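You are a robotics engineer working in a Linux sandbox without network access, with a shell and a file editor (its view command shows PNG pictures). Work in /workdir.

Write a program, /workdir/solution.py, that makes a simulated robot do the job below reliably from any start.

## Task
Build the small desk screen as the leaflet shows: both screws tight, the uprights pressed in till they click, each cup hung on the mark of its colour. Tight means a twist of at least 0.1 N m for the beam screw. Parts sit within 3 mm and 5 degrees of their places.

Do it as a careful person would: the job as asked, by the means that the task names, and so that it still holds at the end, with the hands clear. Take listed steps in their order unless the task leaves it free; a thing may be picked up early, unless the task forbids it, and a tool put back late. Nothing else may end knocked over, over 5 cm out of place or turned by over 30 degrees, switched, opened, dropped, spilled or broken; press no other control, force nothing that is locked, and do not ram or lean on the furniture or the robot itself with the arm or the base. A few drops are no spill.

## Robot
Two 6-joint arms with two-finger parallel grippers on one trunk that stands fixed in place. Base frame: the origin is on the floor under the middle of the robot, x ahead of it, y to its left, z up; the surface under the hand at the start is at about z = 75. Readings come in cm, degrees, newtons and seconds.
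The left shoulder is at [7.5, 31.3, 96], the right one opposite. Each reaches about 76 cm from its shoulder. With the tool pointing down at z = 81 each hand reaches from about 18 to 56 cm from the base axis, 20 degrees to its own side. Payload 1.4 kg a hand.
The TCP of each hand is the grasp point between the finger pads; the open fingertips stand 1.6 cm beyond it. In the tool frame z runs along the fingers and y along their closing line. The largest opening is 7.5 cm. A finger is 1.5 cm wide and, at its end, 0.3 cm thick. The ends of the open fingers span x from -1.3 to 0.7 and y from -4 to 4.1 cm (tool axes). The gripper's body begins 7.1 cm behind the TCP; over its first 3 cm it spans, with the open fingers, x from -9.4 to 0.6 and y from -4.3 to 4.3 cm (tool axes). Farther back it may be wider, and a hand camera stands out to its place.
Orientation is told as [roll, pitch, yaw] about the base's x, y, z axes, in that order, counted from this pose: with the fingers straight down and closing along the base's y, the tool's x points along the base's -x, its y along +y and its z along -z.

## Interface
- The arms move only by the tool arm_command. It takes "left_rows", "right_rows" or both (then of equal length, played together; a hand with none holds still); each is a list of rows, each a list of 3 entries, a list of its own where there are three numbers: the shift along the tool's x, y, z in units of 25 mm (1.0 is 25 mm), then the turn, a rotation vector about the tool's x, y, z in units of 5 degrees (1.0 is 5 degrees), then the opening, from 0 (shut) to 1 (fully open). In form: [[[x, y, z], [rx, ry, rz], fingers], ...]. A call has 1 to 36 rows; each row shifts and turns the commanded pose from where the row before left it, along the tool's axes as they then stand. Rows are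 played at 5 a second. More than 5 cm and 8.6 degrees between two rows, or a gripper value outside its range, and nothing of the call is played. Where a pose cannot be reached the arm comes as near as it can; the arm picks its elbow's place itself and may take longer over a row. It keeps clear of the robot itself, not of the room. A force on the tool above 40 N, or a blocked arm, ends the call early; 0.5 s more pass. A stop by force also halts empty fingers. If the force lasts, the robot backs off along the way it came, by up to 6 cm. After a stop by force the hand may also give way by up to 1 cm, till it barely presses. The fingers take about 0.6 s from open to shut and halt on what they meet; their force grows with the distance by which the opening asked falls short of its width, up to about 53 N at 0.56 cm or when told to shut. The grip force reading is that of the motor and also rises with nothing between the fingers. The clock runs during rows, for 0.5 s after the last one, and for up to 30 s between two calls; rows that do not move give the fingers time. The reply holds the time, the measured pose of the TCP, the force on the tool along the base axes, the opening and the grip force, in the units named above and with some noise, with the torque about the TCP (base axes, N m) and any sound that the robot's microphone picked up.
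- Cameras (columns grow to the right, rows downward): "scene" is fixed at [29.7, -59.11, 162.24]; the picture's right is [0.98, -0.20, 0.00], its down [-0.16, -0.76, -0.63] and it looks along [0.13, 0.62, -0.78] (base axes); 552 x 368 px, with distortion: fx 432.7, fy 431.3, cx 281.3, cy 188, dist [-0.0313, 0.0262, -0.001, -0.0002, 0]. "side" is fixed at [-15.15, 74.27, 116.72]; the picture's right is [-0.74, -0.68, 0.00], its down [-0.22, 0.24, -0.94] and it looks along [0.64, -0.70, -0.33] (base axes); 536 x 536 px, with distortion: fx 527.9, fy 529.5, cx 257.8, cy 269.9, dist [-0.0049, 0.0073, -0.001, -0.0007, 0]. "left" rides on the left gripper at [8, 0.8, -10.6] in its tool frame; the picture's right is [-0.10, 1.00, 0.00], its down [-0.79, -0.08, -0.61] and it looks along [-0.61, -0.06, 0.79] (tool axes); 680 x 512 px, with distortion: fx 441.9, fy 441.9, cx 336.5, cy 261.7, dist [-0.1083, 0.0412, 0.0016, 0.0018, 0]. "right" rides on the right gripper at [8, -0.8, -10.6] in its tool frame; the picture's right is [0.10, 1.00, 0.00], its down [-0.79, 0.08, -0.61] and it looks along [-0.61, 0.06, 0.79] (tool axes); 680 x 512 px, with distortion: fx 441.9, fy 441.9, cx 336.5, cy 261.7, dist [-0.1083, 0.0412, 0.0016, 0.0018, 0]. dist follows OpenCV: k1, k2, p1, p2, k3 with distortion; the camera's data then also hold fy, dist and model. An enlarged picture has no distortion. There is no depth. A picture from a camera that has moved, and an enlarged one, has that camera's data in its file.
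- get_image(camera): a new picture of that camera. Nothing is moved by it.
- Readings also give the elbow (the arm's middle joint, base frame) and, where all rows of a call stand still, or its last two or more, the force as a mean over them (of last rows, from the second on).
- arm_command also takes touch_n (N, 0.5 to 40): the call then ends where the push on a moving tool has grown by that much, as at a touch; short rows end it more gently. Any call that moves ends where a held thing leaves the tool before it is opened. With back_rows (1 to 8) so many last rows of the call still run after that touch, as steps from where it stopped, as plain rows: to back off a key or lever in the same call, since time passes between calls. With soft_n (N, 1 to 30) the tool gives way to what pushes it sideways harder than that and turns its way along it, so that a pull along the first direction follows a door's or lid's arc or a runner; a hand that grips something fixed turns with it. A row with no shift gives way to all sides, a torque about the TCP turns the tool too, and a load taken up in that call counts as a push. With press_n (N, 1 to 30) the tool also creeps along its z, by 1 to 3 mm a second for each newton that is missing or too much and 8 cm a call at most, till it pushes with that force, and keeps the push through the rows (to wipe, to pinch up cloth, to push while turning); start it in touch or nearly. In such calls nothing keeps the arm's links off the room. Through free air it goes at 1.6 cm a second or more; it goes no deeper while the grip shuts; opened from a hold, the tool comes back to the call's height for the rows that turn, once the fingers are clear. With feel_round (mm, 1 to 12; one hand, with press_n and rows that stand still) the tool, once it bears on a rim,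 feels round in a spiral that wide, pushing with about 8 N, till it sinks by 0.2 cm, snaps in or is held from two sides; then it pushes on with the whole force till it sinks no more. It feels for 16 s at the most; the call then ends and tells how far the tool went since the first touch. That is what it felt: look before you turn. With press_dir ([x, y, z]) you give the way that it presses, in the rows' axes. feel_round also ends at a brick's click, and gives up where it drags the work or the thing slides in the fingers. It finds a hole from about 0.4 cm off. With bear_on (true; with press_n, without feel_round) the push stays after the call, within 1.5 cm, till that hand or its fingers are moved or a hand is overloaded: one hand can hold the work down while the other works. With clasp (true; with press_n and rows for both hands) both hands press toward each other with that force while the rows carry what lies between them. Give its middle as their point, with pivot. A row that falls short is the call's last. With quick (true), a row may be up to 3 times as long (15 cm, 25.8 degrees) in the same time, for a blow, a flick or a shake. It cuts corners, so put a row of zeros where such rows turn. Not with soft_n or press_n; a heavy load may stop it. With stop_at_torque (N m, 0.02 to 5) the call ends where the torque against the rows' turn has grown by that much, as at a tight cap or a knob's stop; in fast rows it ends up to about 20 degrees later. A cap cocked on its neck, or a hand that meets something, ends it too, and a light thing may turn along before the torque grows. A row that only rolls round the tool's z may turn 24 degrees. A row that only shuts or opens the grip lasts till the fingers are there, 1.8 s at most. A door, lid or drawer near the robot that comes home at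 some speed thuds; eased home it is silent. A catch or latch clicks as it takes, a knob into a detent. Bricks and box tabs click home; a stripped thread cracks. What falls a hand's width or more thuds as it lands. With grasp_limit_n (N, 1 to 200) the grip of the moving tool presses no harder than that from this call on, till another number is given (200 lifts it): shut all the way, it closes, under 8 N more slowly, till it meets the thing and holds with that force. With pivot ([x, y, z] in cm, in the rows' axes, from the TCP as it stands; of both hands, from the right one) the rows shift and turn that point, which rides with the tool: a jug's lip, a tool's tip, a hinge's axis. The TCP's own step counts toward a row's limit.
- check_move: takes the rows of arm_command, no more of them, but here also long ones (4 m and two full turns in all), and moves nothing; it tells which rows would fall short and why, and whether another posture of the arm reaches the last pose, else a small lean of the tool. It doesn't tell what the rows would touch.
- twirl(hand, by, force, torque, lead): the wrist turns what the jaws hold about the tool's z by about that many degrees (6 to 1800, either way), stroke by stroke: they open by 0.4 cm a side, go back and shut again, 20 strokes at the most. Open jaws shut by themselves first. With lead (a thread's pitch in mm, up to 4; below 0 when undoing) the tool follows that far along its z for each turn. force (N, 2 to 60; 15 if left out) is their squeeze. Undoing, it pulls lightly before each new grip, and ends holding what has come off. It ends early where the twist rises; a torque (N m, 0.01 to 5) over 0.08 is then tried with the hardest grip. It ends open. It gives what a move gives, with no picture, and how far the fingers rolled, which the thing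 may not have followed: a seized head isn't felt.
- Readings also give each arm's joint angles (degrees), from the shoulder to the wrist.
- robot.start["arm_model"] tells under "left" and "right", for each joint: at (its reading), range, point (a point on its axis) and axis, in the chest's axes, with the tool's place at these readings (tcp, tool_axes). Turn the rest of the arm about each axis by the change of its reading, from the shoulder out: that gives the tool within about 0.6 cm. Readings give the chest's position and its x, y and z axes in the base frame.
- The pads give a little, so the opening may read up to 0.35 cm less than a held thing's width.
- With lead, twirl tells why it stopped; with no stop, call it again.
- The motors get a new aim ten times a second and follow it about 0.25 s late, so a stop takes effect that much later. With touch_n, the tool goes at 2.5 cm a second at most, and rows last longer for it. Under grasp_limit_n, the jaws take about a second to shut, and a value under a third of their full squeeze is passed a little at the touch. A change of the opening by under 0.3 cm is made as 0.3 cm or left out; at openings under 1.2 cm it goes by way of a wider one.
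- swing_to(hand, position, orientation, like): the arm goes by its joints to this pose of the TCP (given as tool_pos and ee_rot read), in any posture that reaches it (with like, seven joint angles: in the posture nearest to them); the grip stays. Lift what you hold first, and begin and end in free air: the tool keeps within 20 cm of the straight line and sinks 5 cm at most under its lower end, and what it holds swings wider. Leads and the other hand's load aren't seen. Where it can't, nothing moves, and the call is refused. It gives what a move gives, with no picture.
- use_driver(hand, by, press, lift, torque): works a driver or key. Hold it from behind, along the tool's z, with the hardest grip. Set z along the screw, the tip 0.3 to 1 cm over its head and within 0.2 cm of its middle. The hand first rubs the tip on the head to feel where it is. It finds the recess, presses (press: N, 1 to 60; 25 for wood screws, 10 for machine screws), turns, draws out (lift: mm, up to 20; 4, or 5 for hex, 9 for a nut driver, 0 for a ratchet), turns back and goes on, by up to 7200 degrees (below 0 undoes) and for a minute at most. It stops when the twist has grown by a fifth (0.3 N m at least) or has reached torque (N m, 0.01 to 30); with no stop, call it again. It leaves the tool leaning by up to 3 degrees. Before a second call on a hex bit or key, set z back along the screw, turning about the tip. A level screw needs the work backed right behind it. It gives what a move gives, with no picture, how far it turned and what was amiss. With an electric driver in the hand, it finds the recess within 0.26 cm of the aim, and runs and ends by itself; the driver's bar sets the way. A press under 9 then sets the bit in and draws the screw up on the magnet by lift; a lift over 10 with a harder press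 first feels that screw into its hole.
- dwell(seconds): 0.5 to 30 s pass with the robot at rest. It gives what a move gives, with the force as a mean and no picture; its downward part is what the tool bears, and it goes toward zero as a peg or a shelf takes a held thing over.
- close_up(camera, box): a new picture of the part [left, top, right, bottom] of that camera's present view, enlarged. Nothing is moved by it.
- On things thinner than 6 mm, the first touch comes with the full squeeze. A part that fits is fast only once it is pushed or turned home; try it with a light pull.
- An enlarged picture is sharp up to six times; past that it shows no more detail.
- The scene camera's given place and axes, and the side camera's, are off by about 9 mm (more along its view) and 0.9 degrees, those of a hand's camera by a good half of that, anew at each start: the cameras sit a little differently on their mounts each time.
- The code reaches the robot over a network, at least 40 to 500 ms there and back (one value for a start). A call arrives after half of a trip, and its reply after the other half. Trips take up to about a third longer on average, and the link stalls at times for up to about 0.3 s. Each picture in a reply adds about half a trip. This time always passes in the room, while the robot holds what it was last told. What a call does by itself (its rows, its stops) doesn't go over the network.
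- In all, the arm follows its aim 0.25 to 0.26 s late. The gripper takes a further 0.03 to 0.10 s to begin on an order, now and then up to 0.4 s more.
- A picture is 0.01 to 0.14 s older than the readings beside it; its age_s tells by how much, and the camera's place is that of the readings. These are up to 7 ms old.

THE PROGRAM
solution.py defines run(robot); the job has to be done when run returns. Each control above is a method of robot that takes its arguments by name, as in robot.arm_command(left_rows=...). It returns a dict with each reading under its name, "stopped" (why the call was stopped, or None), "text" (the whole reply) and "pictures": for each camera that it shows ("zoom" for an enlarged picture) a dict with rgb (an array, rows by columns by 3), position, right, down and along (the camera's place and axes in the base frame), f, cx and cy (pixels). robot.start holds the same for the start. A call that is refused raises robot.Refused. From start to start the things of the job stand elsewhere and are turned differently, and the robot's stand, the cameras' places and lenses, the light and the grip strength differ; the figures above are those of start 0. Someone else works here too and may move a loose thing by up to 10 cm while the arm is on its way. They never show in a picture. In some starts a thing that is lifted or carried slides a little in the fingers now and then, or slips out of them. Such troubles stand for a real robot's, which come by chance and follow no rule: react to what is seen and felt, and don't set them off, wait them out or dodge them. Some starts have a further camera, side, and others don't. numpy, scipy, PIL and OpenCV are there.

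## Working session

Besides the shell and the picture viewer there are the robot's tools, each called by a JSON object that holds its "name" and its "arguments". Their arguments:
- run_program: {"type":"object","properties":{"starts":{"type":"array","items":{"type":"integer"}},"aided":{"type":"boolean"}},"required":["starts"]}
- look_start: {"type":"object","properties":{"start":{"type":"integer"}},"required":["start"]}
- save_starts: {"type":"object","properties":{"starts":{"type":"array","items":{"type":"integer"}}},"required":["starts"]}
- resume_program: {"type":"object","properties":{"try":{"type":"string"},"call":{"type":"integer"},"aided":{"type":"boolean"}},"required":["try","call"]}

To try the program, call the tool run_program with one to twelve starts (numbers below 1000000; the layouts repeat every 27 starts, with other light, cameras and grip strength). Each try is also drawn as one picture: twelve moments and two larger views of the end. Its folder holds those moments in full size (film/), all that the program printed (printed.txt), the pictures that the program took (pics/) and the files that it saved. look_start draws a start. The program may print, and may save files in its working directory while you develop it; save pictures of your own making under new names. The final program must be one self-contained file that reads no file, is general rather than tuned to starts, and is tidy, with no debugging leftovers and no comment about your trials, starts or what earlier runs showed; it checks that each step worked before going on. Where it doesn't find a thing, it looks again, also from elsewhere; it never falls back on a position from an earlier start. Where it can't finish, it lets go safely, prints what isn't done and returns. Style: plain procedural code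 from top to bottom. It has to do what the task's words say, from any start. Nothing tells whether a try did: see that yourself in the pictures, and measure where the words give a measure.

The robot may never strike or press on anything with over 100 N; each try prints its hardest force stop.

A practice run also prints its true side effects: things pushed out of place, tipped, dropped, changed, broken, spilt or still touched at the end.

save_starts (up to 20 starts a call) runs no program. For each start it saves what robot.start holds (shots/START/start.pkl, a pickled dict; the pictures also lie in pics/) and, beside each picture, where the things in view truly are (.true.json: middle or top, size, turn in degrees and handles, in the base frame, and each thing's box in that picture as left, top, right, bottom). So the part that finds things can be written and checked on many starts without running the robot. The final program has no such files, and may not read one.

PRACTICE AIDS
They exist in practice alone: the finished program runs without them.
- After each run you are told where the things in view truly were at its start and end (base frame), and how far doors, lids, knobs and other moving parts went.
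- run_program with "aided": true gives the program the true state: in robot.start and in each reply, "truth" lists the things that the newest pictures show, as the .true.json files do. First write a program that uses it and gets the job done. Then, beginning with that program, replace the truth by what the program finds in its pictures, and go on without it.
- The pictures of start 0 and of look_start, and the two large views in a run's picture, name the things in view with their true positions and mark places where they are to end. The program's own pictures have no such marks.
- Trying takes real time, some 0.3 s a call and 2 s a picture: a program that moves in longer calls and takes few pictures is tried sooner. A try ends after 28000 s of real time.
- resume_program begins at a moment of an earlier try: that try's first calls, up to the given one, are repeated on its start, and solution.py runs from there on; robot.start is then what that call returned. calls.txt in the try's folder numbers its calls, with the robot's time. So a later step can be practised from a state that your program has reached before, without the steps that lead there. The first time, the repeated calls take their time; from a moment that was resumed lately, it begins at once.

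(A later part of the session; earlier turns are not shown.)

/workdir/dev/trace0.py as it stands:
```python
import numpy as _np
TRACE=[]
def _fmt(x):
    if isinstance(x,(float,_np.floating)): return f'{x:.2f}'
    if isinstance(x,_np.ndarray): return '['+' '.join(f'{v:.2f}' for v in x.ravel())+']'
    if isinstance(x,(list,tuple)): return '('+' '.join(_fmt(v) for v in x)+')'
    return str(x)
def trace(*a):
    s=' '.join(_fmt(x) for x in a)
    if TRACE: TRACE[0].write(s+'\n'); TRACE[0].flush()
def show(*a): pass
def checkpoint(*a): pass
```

View /tmp/g.png

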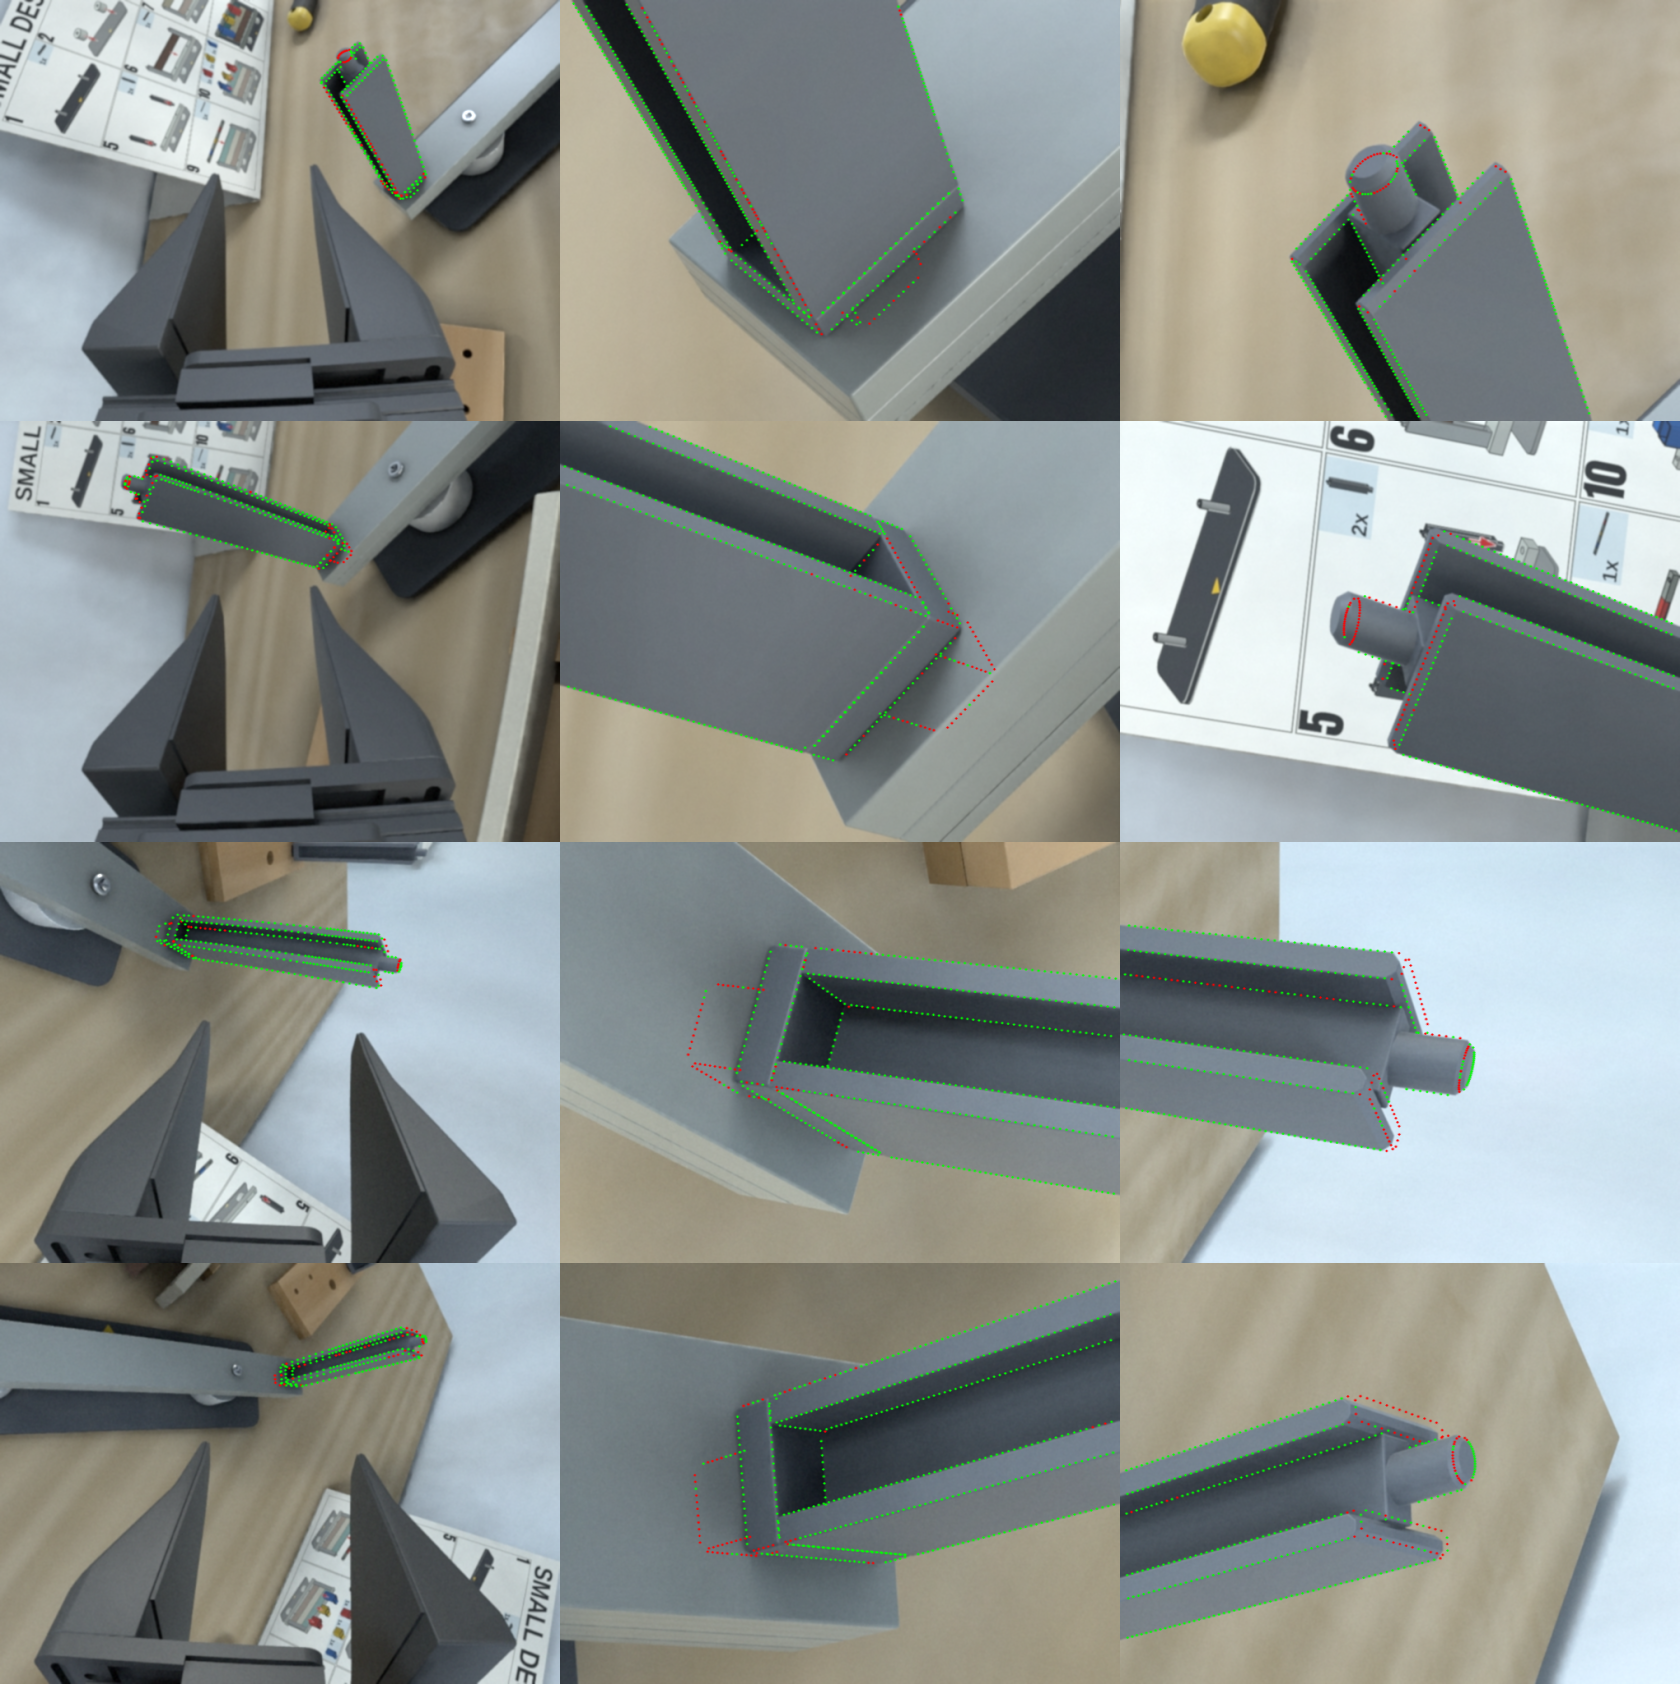

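```bash
cd /workdir/dev; wc -l *.py | tail -50; cat mk.py; cat parts.py; cat shapes.py
```

```text
   165 belief.py
    61 devlib.py
    64 devrun.py
    42 e1.py
   209 find.py
   100 geo.py
    87 grasp.py
    88 handle.py
   121 haul.py
   107 kin.py
    21 lay.py
    67 look.py
    21 map.py
   129 mate.py
    12 mk.py
    24 mont.py
   140 move.py
    28 off.py
    15 ortho.py
   120 parts.py
   117 plan.py
    82 screw.py
   175 see.py
    93 shapes.py
    72 survey.py
    13 t1.py
    17 t10.py
    22 t11.py
    18 t12.py
    49 t13.py
    20 t2.py
    14 t3.py
    12 t4.py
    27 t5.py
    13 t6.py
    14 t7.py
    25 t8.py
     9 t9.py
    12 trace0.py
    21 x1.py
    17 x2.py
  2463 total
import sys,re
MODS='geo shapes see kin parts belief find move plan look survey grasp handle haul mate screw'.split()
args=sys.argv[1:]
final='--final' in args
args=[a for a in args if a!='--final']
out=''
for f in ([] if final else ['trace0'])+MODS+args:
    s=open('/workdir/dev/'+f+'.py').read()
    s=re.sub(r'(?m)^from \w+ import \*\n','',s)
    if final: s=re.sub(r'(?m)^.*#dbg\n','',s)
    out+=('\n\n' if out else '')+s
open('/workdir/solution.py','w').write(out)
from kin import *
# ---------------------------------------------------------------- the parts of the kit
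# Each part has its origin in the middle of the face that it rests on; long parts lie along x.
# The screen's front is on the foot's -y side, and a cup's hook points along the cup's +y.

STUD, POST, MARK = 10.0, 17.2, 10.5
CUPS = {"pen": (2.3, 3.35, 8.9), "clip": (2.5, 3.35, 5.4), "note": (2.9, 3.15, 6.9)}
HOOK = 2.67
SPACERS, SCREWS, UPRIGHTS = ("spacer 1", "spacer 2"), ("screw 1", "screw 2"), ("upright 1", "upright 2")
SLATS = ("brown slat", "beige slat", "teal slat")
FITTINGS = {"screw 1": (7.26, -1.5, 3), "screw 2": (3.26, -1.5, 3), "upright 1": (-0.26, 1.5, 3), "upright 2": (-6.26, 1.5, 3)}


def end_patches(colour, near, far, half, z):
    """Patches on the top of a long part: one all along it and one at each end."""
    return [patch(colour, (a, -half, z), (b, half, z)) for a, b in ((-far, far), (-far, -near), (near, far))]


def foot_shape():
    mark = [(-1.36, -2.64, 0.8), (1.36, -2.64, 0.8), (0, -4.6, 0.8)]
    edges = [rounded_rim((-17, 17), (-5.04, 5.04), 1.57, 0.8, Z, 0.2), rounded_rim((-17, 17), (-5.04, 5.04), 1.57, 0, -Z, 0.2, 0.3)]
    edges += [line(mark[i], mark[i - 1]) for i in range(3)]
    for x in (-STUD, STUD):
        edges += [rod(x, 0, 0.6, 0.8, 4.7, 0.5), ring((x, 0, 4.8), 0.6, radius=0.1), ring((x, 0, 4.8), 0.25, hole=True)]
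    patches = [patch("dark", (-16, -4, 0.8), (16, 4, 0.8)), patch("yellow", (-0.3, -3.7, 0.8), (0.3, -3.0, 0.8), 0.2)]
    return shape([box((-17, -5, 0), (17, 5, 0.8))] + [drum(x, 0, 0.6, 0, 4.8) for x in (-STUD, STUD)], edges, patches)


def spacer_shape():
    edges = [ring((0, 0, 3), 2.6), ring((0, 0, 0), 2.6, -Z, radius=0.2, weight=0.5), rod(0, 0, 2.6, 0, 3)]
    return shape([drum(0, 0, 2.6, 0, 3)], edges, [patch("white", (-1.7, -1.7, 3), (1.7, 1.7, 3))], 0)


def beam_shape():
    low, high = (-19, -2, 0), (19, 2, 2.4)
    holes = [ring((s * x, 0, 2.4), size, hole=True) for s in (-1, 1) for x, size in ((POST, 0.705), (STUD, 0.34))]
    return shape([box(low, high)], [block_edges(low, high, 0.025, 0.4)] + holes, end_patches("grey", 11, 16, 1.5, 2.4), 180)


def screw_shape():
    edges = [ring((0, 0, 0.41), 0.43), ring((0, 0, 0.29), 0.55, weight=0.5), ring((0, 0, 0), 0.55, -Z), rod(0, 0, 0.55, 0, 0.3),
             rod(0, 0, 0.29, -1.95, 0), ring((0, 0, -2), 0.29, -Z, radius=0.1)]
    solids = [drum(0, 0, 0.55, 0, 0.29), drum(0, 0, 0.43, 0, 0.41), drum(0, 0, 0.29, -2, 0)]
    return shape(solids, edges, [patch("grey", (-0.3, -0.3, 0.4), (0.3, 0.3, 0.4))], 0)


def upright_shape():
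    flanges = [((-1.4, -1.025, 0), (1.4, -0.655, 14)), ((-1.4, 0.655, 0), (1.4, 1.025, 14))]
    solids = [box(*flange) for flange in flanges] + [box((-0.45, -0.7, 0), (0.45, 0.7, 14)), box((-1.4, -1, 0), (1.4, 1, 0.8)),
                                                      drum(0, 0, 0.4, 14, 15.1), drum(0, 0, 0.67, -2, 0)]
    edges = [block_edges(*flange, 0.02) for flange in flanges]
    edges += [rod(0, 0, 0.405, 14.1, 14.95), ring((0, 0, 15.1), 0.405, radius=0.2), rod(0, 0, 0.675, -2, 0)]
    return shape(solids, edges, [patch("slate", (-0.5, 0, 1), (0.5, 0, 13))], 180)


def slat_shape(colour):
    low, high = (-16.68, -0.6, 0), (16.68, 0.6, 4.4)
    return shape([box(low, high)], [block_edges(low, high, 0.11, 0.6)], end_patches(colour, 13.5, 16.3, 0.15, 4.4), 180)


def rail_shape():
    low, high = (-19, -1.1, 0), (19, 1.1, 1.4)
    edges = [block_edges(low, high, 0.0, 0.4)] + [ring((x, 0, 1.4), 0.466, hole=True) for x in (-POST, POST)]
    edges += [line((x + side, -1.1, 1.4), (x + side, 1.1, 1.4)) for x in (-MARK, 0, MARK) for side in (-2.2, 2.2)]
    patches = [patch(colour, (x - 1.7, -0.7, 1.4), (x + 1.7, 0.7, 1.4)) for colour, x in (("blue", -MARK), ("yellow", 0), ("red", MARK))]
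    return shape([box(low, high)], edges, patches)


def cup_shape(name, colour):
    half, length, top = CUPS[name]
    back, rim = length - HOOK, top - 0.4
    plate, lip = ((-1.5, back - 0.25, top - 0.25), (1.5, length, top)), ((-1.5, length - 0.25, top - 2), (1.5, length, top))
    edges = [rounded_rim((-half, half), (-length, back), 0.57, rim, Z, 0.05),
             rounded_rim((0.3 - half, half - 0.3), (0.3 - length, back - 0.3), 0.4, rim, Z, 0.05, 0.5, True),
             rounded_rim((-half, half), (-length, back), 0.57, 0, -Z, 0.37, 0.4)]
    edges += [line((s * half, y, 0), (s * half, y, rim), s * X, out, 0.57) for s in (-1, 1) for y, out in ((-length, -Y), (back, Y))]
    for low, high in (plate, lip):
        rows = block_edges(low, high, 0.02)
        seam = (abs(rows[:, 1] - length + 0.25) < 0.05) & (rows[:, 2] > top - 0.1) & (abs(rows[:, 3]) > 0.9)
        edges.append(rows[~seam])
    solids = [box(*plate), box(*lip), box((0.3 - half, 0.3 - length, 0), (half - 0.3, back - 0.3, 0.4))]
    solids += [box((0.4 - half, y, 0), (half - 0.4, y + 0.28, rim)) for y in (-length, back - 0.28)]
    solids += [box((x, 0.4 - length, 0), (x + 0.28, back - 0.4, rim)) for x in (-half, half - 0.28)]
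    return shape(solids, edges, [patch(colour, (0.8 - half, 0.8 - length, 1), (half - 0.8, back - 0.8, rim)),
                                 patch(colour, (-1, back, top), (1, length - 0.4, top), 0.5)])


def block_shape():
    low, high = (-9.26, -4.02, 0), (9.26, 4.02, 2.2)
    return shape([box(low, high)], [block_edges(low, high, 0.05, 0.4)], end_patches("wood", 7.9, 8.8, 3.5, 2.2), 180)


def full_block_shape():
    """The block with its fittings standing in it."""
    whole = block_shape()
    for name, offset in FITTINGS.items():
        part = upright_shape() if name in UPRIGHTS else screw_shape()
        whole["edges"] = np.vstack([whole["edges"], part["edges"] + np.r_[offset, np.zeros(12)]])
        whole["solids"] += [box(low + offset, high + offset) for low, high, _ in part["solids"]]
    patches = [patch("wood", (1.5, -3.5, 2.2), (8.8, 3.5, 2.2))]
    patches += [patch("slate", np.add(FITTINGS[name], (-0.5, 0, 2)), np.add(FITTINGS[name], (0.5, 0, 12)), 0.5) for name in UPRIGHTS]
    return shape(whole["solids"], [whole["edges"]], patches)


SHAPES = {"foot": foot_shape(), "beam": beam_shape(), "rail": rail_shape(), "block": block_shape(), "full block": full_block_shape(),
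          "pen": cup_shape("pen", "blue"), "clip": cup_shape("clip", "yellow"), "note": cup_shape("note", "red"),
          "teal slat": slat_shape("teal"), "brown slat": slat_shape("brown"), "beige slat": slat_shape("beige"),
          "upright 1": upright_shape(), "upright 2": upright_shape(), "spacer 1": spacer_shape(), "spacer 2": spacer_shape(),
          "screw 1": screw_shape(), "screw 2": screw_shape()}
REST = [box((-10, -5.5, -0.6), (10, 5.5, 0))] + [box((x - 0.9, -5.5, 0), (x + 0.9, 5.5, 1.4)) for x in (-9, 9)]

# Where each part belongs, in the foot's axes.
SEATS = {"spacer 1": shift(-STUD, 0, 0.8), "spacer 2": shift(STUD, 0, 0.8), "beam": shift(z=3.8),
         "screw 1": shift(-STUD, 0, 6.2), "screw 2": shift(STUD, 0, 6.2), "upright 1": shift(-POST, 0, 6.2), "upright 2": shift(POST, 0, 6.2),
         "brown slat": shift(z=7), "beige slat": shift(z=11.4), "teal slat": shift(z=15.8), "rail": shift(z=20.2)}
SEATS.update({name: shift(x, 1.46 - CUPS[name][1], 21.85 - CUPS[name][2]) for name, x in (("pen", -MARK), ("clip", 0), ("note", MARK))})


def kind_of(name):
    return "slat" if name in SLATS else "cup" if name in CUPS else name.split()[0]
from geo import *
# ---------------------------------------------------------------- outlines of things
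# An outline is a table of edge points: core point, tangent, the normals of the two faces that
# meet there, the rounding radius, a weight and the point's number along its edge.

STEP = 0.1


def edge_rows(points, tangent, first, second, radius, weight):
    rows = np.zeros((len(points), 15))
    rows[:, 3:6], rows[:, 6:9], rows[:, 9:12] = tangent, first, second
    rows[:, 0:3] = points - radius * (rows[:, 6:9] + rows[:, 9:12])
    rows[:, 12], rows[:, 13], rows[:, 14] = radius, weight, np.arange(len(points)) - len(points) // 2
    return rows


def line(a, b, first=Z, second=Z, radius=0.0, weight=1.0):
    a, b = np.array(a, float), np.array(b, float)
    length = np.linalg.norm(b - a)
    half = max(0, int((length / 2 - radius - 0.06) / STEP))
    along = length / 2 + STEP * np.arange(-half, half + 1)
    return edge_rows(a + along[:, None] * unit(b - a), unit(b - a), first, second, radius, weight)


def ring(centre, size, face=Z, hole=False, radius=0.0, weight=1.0, arc=(0, 360)):
    count = max(4, int(max(48 / 360, np.radians(size) / STEP) * (arc[1] - arc[0])))
    angle = np.radians(arc[0] + (np.arange(count) + 0.5) / count * (arc[1] - arc[0]))
    out = np.c_[np.cos(angle), np.sin(angle), 0 * angle]
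    return edge_rows(centre + size * out, np.cross(Z, out), face, -out if hole else out, radius, weight)


def rod(x, y, size, low, high, weight=1.0):
    rows = line((x, y, low), (x, y, high), 0 * Z, 0 * Z, 0.0, weight)
    rows[:, 12] = size
    return np.vstack([rows, rows * np.r_[np.ones(12), -1, 1, 1]])


def block_edges(low, high, radius=0.0, base=1.0):
    ends, rows = np.array([low, high], float), []
    for axis in range(3):
        u, v = (axis + 1) % 3, (axis + 2) % 3
        for i, j in ((0, 0), (0, 1), (1, 0), (1, 1)):
            a, b = ends.copy()
            a[u] = b[u] = ends[i, u]
            a[v] = b[v] = ends[j, v]
            weight = base if axis != 2 and a[2] == low[2] else 1.0
            rows.append(line(a, b, np.eye(3)[u] * (2 * i - 1), np.eye(3)[v] * (2 * j - 1), radius, weight))
    return np.vstack(rows)


def rounded_rim(x, y, corner, z, face=Z, radius=0.0, weight=1.0, hole=False):
    """The rim of a rectangle with round corners that spans the ranges x and y at height z."""
    rows, out = [], -1 if hole else 1
    for i, sign in enumerate((-1, 1)):
        rows.append(line((x[0] + corner, y[i], z), (x[1] - corner, y[i], z), face, out * sign * Y, radius, weight))
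        rows.append(line((x[i], y[0] + corner, z), (x[i], y[1] - corner, z), face, out * sign * X, radius, weight))
    if corner > 0.3:
        for k, (i, j) in enumerate(((1, 1), (0, 1), (0, 0), (1, 0))):
            centre = np.array([x[i] + corner * (1 - 2 * i), y[j] + corner * (1 - 2 * j), z])
            rows.append(ring(centre, corner, face, hole, radius, weight, (90 * k, 90 * k + 90)))
    return np.vstack(rows)


def box(low, high, cuts=()):
    """A convex solid: a box, from which planes may cut something off."""
    return np.array(low, float), np.array(high, float), np.reshape(cuts, (-1, 4))


def drum(x, y, size, low, high):
    out = np.array([turn(Z, 22.5 * k)[0] for k in range(16)])
    return box((x - size, y - size, low), (x + size, y + size, high), np.c_[out, -out @ (x, y, 0) - 0.98 * size])


def hull(points, swell):
    cuts = np.unique(ConvexHull(points).equations.round(4), axis=0) - [0, 0, 0, swell]
    return box(points.min(0) - swell, points.max(0) + swell, cuts)


def solid_distance(points, low, high, cuts):
    beyond = np.maximum(low - points, points - high)
    distance = np.linalg.norm(np.maximum(beyond, 0), axis=-1) + np.minimum(beyond.max(-1), 0)
    return np.maximum(distance, (points @ cuts[:, :3].T + cuts[:, 3]).max(-1)) if len(cuts) else distance


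def patch(colour, low, high, weight=1.0):
    """Points spread through a box that should all show one colour."""
    spread = (np.arange(1, 17)[:, None] * [0.618034, 0.414214, 0.732051]) % 1
    return colour, np.array(low) + spread * (np.array(high) - low), weight


def shape(solids, edges, patches=(), period=360):
    """A thing's solids, outline and colours; it looks the same after a turn by period (0: any turn)."""
    return {"solids": solids, "edges": np.vstack(edges), "patches": patches, "period": period}
```

```bash
cd /workdir/dev; cat geo.py belief.py move.py
```

```text
from trace0 import *
from itertools import product

import cv2
import numpy as np
from scipy.sparse.csgraph import dijkstra
from scipy.spatial import ConvexHull
from scipy.spatial.transform import Rotation

# ---------------------------------------------------------------- geometry (cm, degrees)

HANDS = ("left", "right")
SIDE = {"left": 1, "right": -1}
OTHER = {"left": "right", "right": "left"}
TABLE = 75.0
X, Y, Z = np.eye(3)
DOWN = np.diag([-1.0, 1.0, -1.0])


def unit(v):
    return v / (np.linalg.norm(v, axis=-1, keepdims=True) + 1e-12)


def turn(axis, degrees):
    return cv2.Rodrigues(np.asarray(axis, float) * np.radians(degrees))[0]


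def turn_vector(R):
    """The rotation vector of R, in degrees."""
    v = np.array([R[2, 1] - R[1, 2], R[0, 2] - R[2, 0], R[1, 0] - R[0, 1]]) / 2
    sine, cosine = np.linalg.norm(v), (np.trace(R) - 1) / 2
    if cosine < -0.99:
        return np.degrees(cv2.Rodrigues(np.ascontiguousarray(R))[0].ravel())
    return unit(v) * np.degrees(np.arctan2(sine, cosine))


def pose(R=np.eye(3), p=(0, 0, 0)):
    T = np.eye(4)
    T[:3, :3], T[:3, 3] = R, p
    return T


def shift(x=0.0, y=0.0, z=0.0):
    return pose(p=(x, y, z))


def spin(axis, degrees):
    return pose(turn(axis, degrees))


def flat_pose(x, y, yaw, z=TABLE):
    return pose(turn(Z, yaw), (x, y, z))


def flat_poses(places):
    """The poses of any number of places (x, y, yaw)."""
    T, angle = np.zeros(places.shape[:-1] + (4, 4)) + np.eye(4), np.radians(places[..., 2])
    T[..., 0, 0], T[..., 0, 1], T[..., 1, 0], T[..., 1, 1] = np.cos(angle), -np.sin(angle), np.sin(angle), np.cos(angle)
    T[..., :2, 3] = places[..., :2]
    return T


def inverse(T):
    return pose(T[:3, :3].T, -T[:3, :3].T @ T[:3, 3])


def apply(T, points):
    return np.asarray(points, float) @ T[:3, :3].T + T[:3, 3]


def nudge(v):
    """The pose of a small motion: three shifts, then a rotation vector."""
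    return pose(turn(v[3:], 1.0), v[:3])


def gap(A, B):
    """The small motion, in A's axes, that leads from A to B."""
    D = inverse(A) @ B
    return np.r_[D[:3, 3], turn_vector(D[:3, :3])]


def carry_over(T):
    """The matrix that tells a small motion of frame T in the axes that T is given in."""
    R, p = T[:3, :3], T[:3, 3]
    A = np.zeros((6, 6))
    A[:3, :3] = A[3:, 3:] = R
    A[:3, 3:] = np.radians(np.cross(p, R.T).T)
    return A


def yaw_of(T):
    return np.degrees(np.arctan2(T[1, 0], T[0, 0]))


def tilt_of(T):
    return np.degrees(np.arccos(np.clip(T[2, 2], -1, 1)))


def wrap(degrees, period=360.0):
    return (degrees + period / 2) % period - period / 2
from parts import *
# ---------------------------------------------------------------- what the robot believes
# One Kalman filter holds the errors of both arms and the place of every thing. A place is told
# in the axes of the thing's carrier: the room (None), a hand, or another thing.

PLAY = np.array([0.16, 0.04, 0.03, 0.04, 0.11, 0.1])
SLACK = np.array([0.1, 0.05, 0.06, 0.09, 0.09, 0.09])
ARM_DOUBT = {"offset": [0.3, 0.5, 0.5, 1.8, 1.8, 2.2], "base": [0.9, 0.4, 0.2, 0.2, 0.45, 0.1],
             "mount": [0.36, 0.36, 0.48, 0.3, 0.3, 0.3], "slack": SLACK}
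KEYS = [(hand, part) for hand in HANDS for part in ARM_DOUBT] + list(SHAPES)
SLOT = {key: slice(6 * i, 6 * i + 6) for i, key in enumerate(KEYS)}
COVER = np.zeros((6 * len(KEYS), 6 * len(KEYS)))
ARM, PLACE, CARRIER = {}, {}, {}
RANDOM = np.random.default_rng(1)


def read_joints(reply, hand):
    """The joint angles of a reply, sharpened by its finer reading of the tool's pose."""
    roll, pitch, yaw = reply[hand + "_ee_rot"]
    tool = pose(turn(Z, yaw) @ turn(Y, pitch) @ turn(X, roll) @ DOWN, reply[hand + "_tool_pos"])
    q, side = reply[hand + "_joint angles"], SIDE[hand]
    angles = np.array([-side * q[0], q[1], q[3], q[4], side * (q[5] - 90), side * q[6]])
    frames = link_frames(hand, angles)
    rates, weight = joint_rates(frames, frames[6]), 1 / np.repeat([0.012, 0.05], 3) ** 2
    return angles + np.linalg.solve(rates.T @ (rates * weight[:, None]) + np.eye(6) / 0.04 ** 2, rates.T @ (weight * gap(frames[6], tool)))


def joint_rates(frames, T):
    """How frame T moves, in its own axes, for one degree of each joint."""
    return np.array([carry_over(inverse(T) @ frame)[:, 3 + axis] for frame, axis in zip(frames, AXES)]).T


def begin_belief(reply):
    COVER[:] = 0
    PLACE.clear()
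    CARRIER.clear()
    for hand in HANDS:
        ARM[hand] = {"read": read_joints(reply, hand), "width": reply[hand + "_opening"], "play": np.zeros(6),
                     "offset": np.array([0, 0.3, -0.15, 0, 0, 0]), "slack": np.zeros(6),
                     "base": nudge(np.array([0, 0, -0.17, 0, -1, 0])), "mount": camera_mount(hand)}
        for part, doubt in ARM_DOUBT.items():
            loosen((hand, part), doubt)


def arm_base(hand):
    return shift(*BASE[hand]) @ ARM[hand]["base"] @ shift(*-BASE[hand])


def arm_frames(hand, read=None):
    """Where the links and the tool truly are at these joint readings."""
    arm = ARM[hand]
    read = arm["read"] if read is None else read
    frames = link_frames(hand, read + arm["offset"] + arm["slack"] + arm["play"] + sag(hand, read))
    return [arm_base(hand) @ frame for frame in frames]


def reading_for(hand, T):
    """The joint readings at which the tool truly is at T, and the degrees of room that the joints have there."""
    arm = ARM[hand]
    angles, stretch = joints_for(hand, inverse(arm_base(hand)) @ T)
    angles = angles - arm["offset"] - arm["slack"] - arm["play"]
    read = angles - sag(hand, angles - sag(hand, angles))
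    return read, np.minimum(np.minimum(read - LOWEST, HIGHEST - read).min(-1), 15 * stretch)


def arm_has_moved(hand, read):
    """Take a new reading; the links lag in their play, and what was learnt of this posture fades."""
    arm, slot = ARM[hand], SLOT[hand, "slack"]
    change = read - arm["read"]
    arm["read"], arm["play"] = read, np.clip(arm["play"] - change, -PLAY, PLAY)
    kept = np.exp(-abs(change).max() / 10 - np.minimum(abs(change), 0.5) * 10 * PLAY)
    arm["slack"] = arm["slack"] * kept
    COVER[slot] *= kept[:, None]
    COVER[:, slot] *= kept
    loosen((hand, "slack"), SLACK * np.sqrt(1 - kept ** 2))


def where(key):
    """The pose of a thing or a hand in the room."""
    if key is None or key in HANDS:
        return arm_frames(key)[6] if key else np.eye(4)
    return where(CARRIER[key]) @ PLACE[key]


def camera_pose(hand):
    return where(hand) @ ARM[hand]["mount"]


def error_rates(key):
    """How a thing or a hand moves, in the room's axes, with each of the filter's errors."""
    rates = np.zeros((6, len(COVER)))
    if key in HANDS:
        rates[:, SLOT[key, "offset"]] = rates[:, SLOT[key, "slack"]] = joint_rates(arm_frames(key), np.eye(4))
        rates[:, SLOT[key, "base"]] = carry_over(shift(*BASE[key]) @ ARM[key]["base"])
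    elif key:
        rates = error_rates(CARRIER[key])
        rates[:, SLOT[key]] = carry_over(where(key))
    return rates


def relative_rates(name, carrier):
    return carry_over(inverse(where(name))) @ (error_rates(name) - error_rates(carrier))


def loosen(key, doubt):
    COVER[SLOT[key], SLOT[key]] += np.diag(np.square(doubt))


def loosen_flat(name, slide, twist):
    """The thing may have slid and turned on what it stands on."""
    spread = np.kron(np.eye(2), where(name)[:3, :3].T) * [slide, slide, 0.01, 0.02, 0.02, twist]
    COVER[SLOT[name], SLOT[name]] += spread @ spread.T


def forget(name):
    COVER[SLOT[name]] = COVER[:, SLOT[name]] = 0
    PLACE.pop(name, None)
    CARRIER.pop(name, None)


def believe(name, carrier, place, doubt):
    forget(name)
    PLACE[name], CARRIER[name] = place, carrier
    loosen(name, doubt)


def attach(name, carrier):
    """From now on the thing rides with another carrier."""
    rates = relative_rates(name, carrier)
    PLACE[name], CARRIER[name] = inverse(where(carrier)) @ where(name), carrier
    COVER[SLOT[name]] = rates @ COVER
    COVER[:, SLOT[name]] = COVER @ rates.T


def relabel(name, likeness):
    """Give a thing other axes, in which it looks the same."""
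    rates, PLACE[name] = carry_over(inverse(likeness)), PLACE[name] @ likeness
    COVER[SLOT[name]] = rates @ COVER[SLOT[name]]
    COVER[:, SLOT[name]] = COVER[:, SLOT[name]] @ rates.T


def learn(rates, matrix, vector):
    """Take in a measurement, given as information about the motion that these rates describe."""
    spread = COVER @ rates.T
    gain = spread @ np.linalg.inv(np.eye(6) + matrix @ rates @ spread)
    change = gain @ vector
    COVER[:] -= gain @ matrix @ spread.T
    COVER[:] = (COVER + COVER.T) / 2
    for name in PLACE:
        PLACE[name] = PLACE[name] @ nudge(change[SLOT[name]])
    for hand, arm in ARM.items():
        for part in ("offset", "slack"):
            arm[part] = arm[part] + change[SLOT[hand, part]]
        for part in ("base", "mount"):
            arm[part] = arm[part] @ nudge(change[SLOT[hand, part]])


def suppose(name, carrier, place, doubt):
    """Take in that a thing is near this place on a carrier, as its fit or its support demands."""
    matrix = np.diag(1 / np.square(doubt))
    learn(relative_rates(name, carrier), matrix, matrix @ gap(where(name), where(carrier) @ place))


def held_by(hand):
    return next((name for name in PLACE if CARRIER[name] == hand), None)
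from find import *
# ---------------------------------------------------------------- driving the soft joints
# A joint moves only once its aim leads it by more than its friction. Long moves carry that lead
# along; the last millimetres are made by short pulses, after which the aim returns to rest.

FRICTION = np.array([0.4, 1.1, 0.9, 0.7, 0.6, 0.6])
REST_LEAD = np.array([0, -0.15, -0.15, 0, 0, 0])
STIFFNESS = 100 * np.radians([80, 80, 80, 16, 16, 16])
PULSE_FLOOR = np.array([1.0, 1.7, 1.5, 1.0, 1.1, 1.1])
PULSE_GAIN = np.array([0.35, 0.35, 0.65, 0.33, 0.4, 0.4])
JOINT_SETS = [[3, 4, 5], [0, 3, 4, 5], [1, 3, 4, 5], [0, 1, 3, 4, 5], [0, 1, 2, 3, 4, 5]]
SHOULDER, ELBOW = np.eye(6)[1:3]
OPEN = 7.5
WEIGHT = {"beam": 3.0, "rail": 1.2, "cup": 0.5}


def begin_driving(robot):
    for hand in HANDS:
        ARM[hand].update(grip=OPEN, threshold=np.array([PULSE_FLOOR] * 2))
        take_aim(robot, hand)


def take_readings(reply):
    for hand in HANDS:
        arm_has_moved(hand, read_joints(reply, hand))
        ARM[hand]["width"] = reply[hand + "_opening"]
    return reply


def force_lead(hand, read, force, point):
    """The lead of the aim that makes a point of the tool (in the tool's axes) push with this force."""
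    frames = link_frames(hand, read)
    return force @ joint_rates(frames, shift(*apply(frames[6], point)))[:3] * np.degrees(1) / STIFFNESS


def rest_aim(hand, read):
    """The aim under which the arm, with its load, stays at these readings."""
    name = held_by(hand)
    load = force_lead(hand, read, WEIGHT.get(kind_of(name), 0) * Z, PLACE[name][:3, 3]) if name else 0
    return read + REST_LEAD + load


def take_aim(robot, hand):
    """In free air, set the aim anew after a call that has left it unknown."""
    aim = np.clip(rest_aim(hand, ARM[hand]["read"]), LOWEST + 1, HIGHEST - 1)
    T = link_frames(hand, aim)[6]
    R = T[:3, :3] @ DOWN
    angles = np.degrees([np.arctan2(R[2, 1], R[2, 2]), -np.arcsin(R[2, 0]), np.arctan2(R[1, 0], R[0, 0])])
    take_readings(robot.swing_to(hand=hand, position=T[:3, 3].tolist(), orientation=angles.tolist()))
    ARM[hand].update(aim=aim, lost=False)


def play(robot, hand, aims, **options):
    """Send the arm through a list of aims, one row each, or more where a row would be too long."""
    arm, rows, ends = ARM[hand], [], []
    for aim in np.clip(aims, LOWEST - 1, HIGHEST + 1):
        last = ends[-1] if ends else arm["aim"]
        step = gap(link_frames(hand, last)[6], link_frames(hand, aim)[6])
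        pieces = 1 + int(max(np.linalg.norm(step[:3]) / 4.5, np.linalg.norm(step[3:]) / 8))
        frames = link_frames(hand, np.linspace(last, aim, pieces + 1))[6]
        for before, after, end in zip(frames, frames[1:], np.linspace(last, aim, pieces + 1)[1:]):
            step = gap(before, after)
            rows.append([(step[:3] / 2.5).tolist(), (step[3:] / 5).tolist(), arm["grip"] / OPEN])
            ends.append(end)
    for first in range(0, len(rows), 36):
        reply = take_readings(robot.arm_command(**{hand + "_rows": rows[first:first + 36]}, **options))
        arm["aim"] = ends[first:first + 36][-1]
        if reply["stopped"]:
            trace("STOPPED", hand, reply["stopped"])  #dbg
            arm["aim"] = rest_aim(hand, arm["read"])
            break
    arm["lost"] |= bool(reply["stopped"])
    return reply


def set_grip(robot, hand, width, **options):
    ARM[hand]["grip"] = float(np.clip(width, 0, OPEN))
    return play(robot, hand, [ARM[hand]["aim"]] * 2, **options)


def track(robot, hand, reads, push=0 * Z):
    """Move through a list of joint readings, a row each, pushing with a force on the way."""
    arm, reads = ARM[hand], np.array(reads)
    ahead = np.gradient(np.vstack([arm["read"], reads]), axis=0)[1:] if len(reads) > 1 else reads - arm["read"]
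    heading = np.clip(ahead * len(reads) / 0.25, -1, 1)
    aims = [rest_aim(hand, read) + FRICTION * sign + force_lead(hand, read, push, 0 * Z) for read, sign in zip(reads, heading)]
    first = aims[0] - reads[0] + arm["read"]
    for read in reads[:-1]:
        arm_has_moved(hand, read)
    reply = play(robot, hand, [first] + aims + [aims[-1], aims[-1] if push.any() else rest_aim(hand, reads[-1])])
    trace("  track", hand, len(reads), "miss", arm["read"] - reads[-1], *([held_by(hand), force_lead(hand, arm["read"], Z, PLACE[held_by(hand)][:3, 3])] if held_by(hand) else []))  #dbg
    return reply


def relax(robot, hand):
    return play(robot, hand, np.linspace(ARM[hand]["aim"], rest_aim(hand, ARM[hand]["read"]), 4)[1:])


def straight_way(hand, start, goal, count):
    move = gap(start, goal)
    return reading_for(hand, np.array([start @ nudge(move * part) for part in np.linspace(0, 1, count + 1)[1:]]))


def glide(robot, hand, goal, stride=0.8, push=0 * Z):
    """Move the tool along a straight line, by about stride cm a row."""
    move = gap(where(hand), goal)
    count = 2 + int(max(np.linalg.norm(move[:3]), np.linalg.norm(move[3:]) / 3) / stride)
    return track(robot, hand, straight_way(hand, where(hand), goal, count)[0], push)


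def pulse(robot, hand, wanted):
    """Tap the joints on by small angles, and learn from the outcome how hard each has to be tapped."""
    arm = ARM[hand]
    before, sign = arm["read"], np.sign(wanted) * (abs(wanted) > 0.012)
    size = np.minimum(abs(wanted + arm["play"] + sign * PLAY), 0.45)
    slot = (sign > 0).astype(int), np.arange(6)
    rest, tap = rest_aim(hand, before), sign * (arm["threshold"][slot] + size / PULSE_GAIN)
    play(robot, hand, [rest + tap * (1 - ELBOW), rest] + [rest, rest + tap * ELBOW, rest] * bool(tap @ ELBOW))
    short = np.clip(size - sign * (arm["read"] - before), -0.15, 0.1) * abs(sign)
    arm["threshold"][slot] = np.clip(arm["threshold"][slot] + 0.5 * short / PULSE_GAIN, 0.5 * PULSE_FLOOR, 1.7 * PULSE_FLOOR)
    trace("    pulse", hand, sign * size, "got", arm["read"] - before, "thr", arm["threshold"][slot] / PULSE_FLOOR)  #dbg


def settle(robot, hand, goal, tip, room, tries=10):
    """Pulse until the frame tip, which rides on the tool, is at goal; room is the miss allowed along and about its axes.

    The wrist's joints answer a pulse best, so the others are used only where it can't do without them.
    """
    for attempt in range(tries + 1):
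        frames = arm_frames(hand)
        miss = gap(frames[6] @ tip, goal) / room
        trace("   settle", hand, miss * room)  #dbg
        if np.linalg.norm(miss) < 1.2 or attempt == tries:
            return np.linalg.norm(miss) < 2
        for joints in JOINT_SETS:
            rates, wanted = joint_rates(frames, frames[6] @ tip)[:, joints] / np.array(room)[:, None], np.zeros(6)
            wanted[joints] = np.linalg.solve(rates.T @ rates + 0.5 * np.eye(len(joints)), rates.T @ miss)
            if np.linalg.norm(miss - rates @ wanted[joints]) < 0.9:
                break
        pulse(robot, hand, wanted)
```

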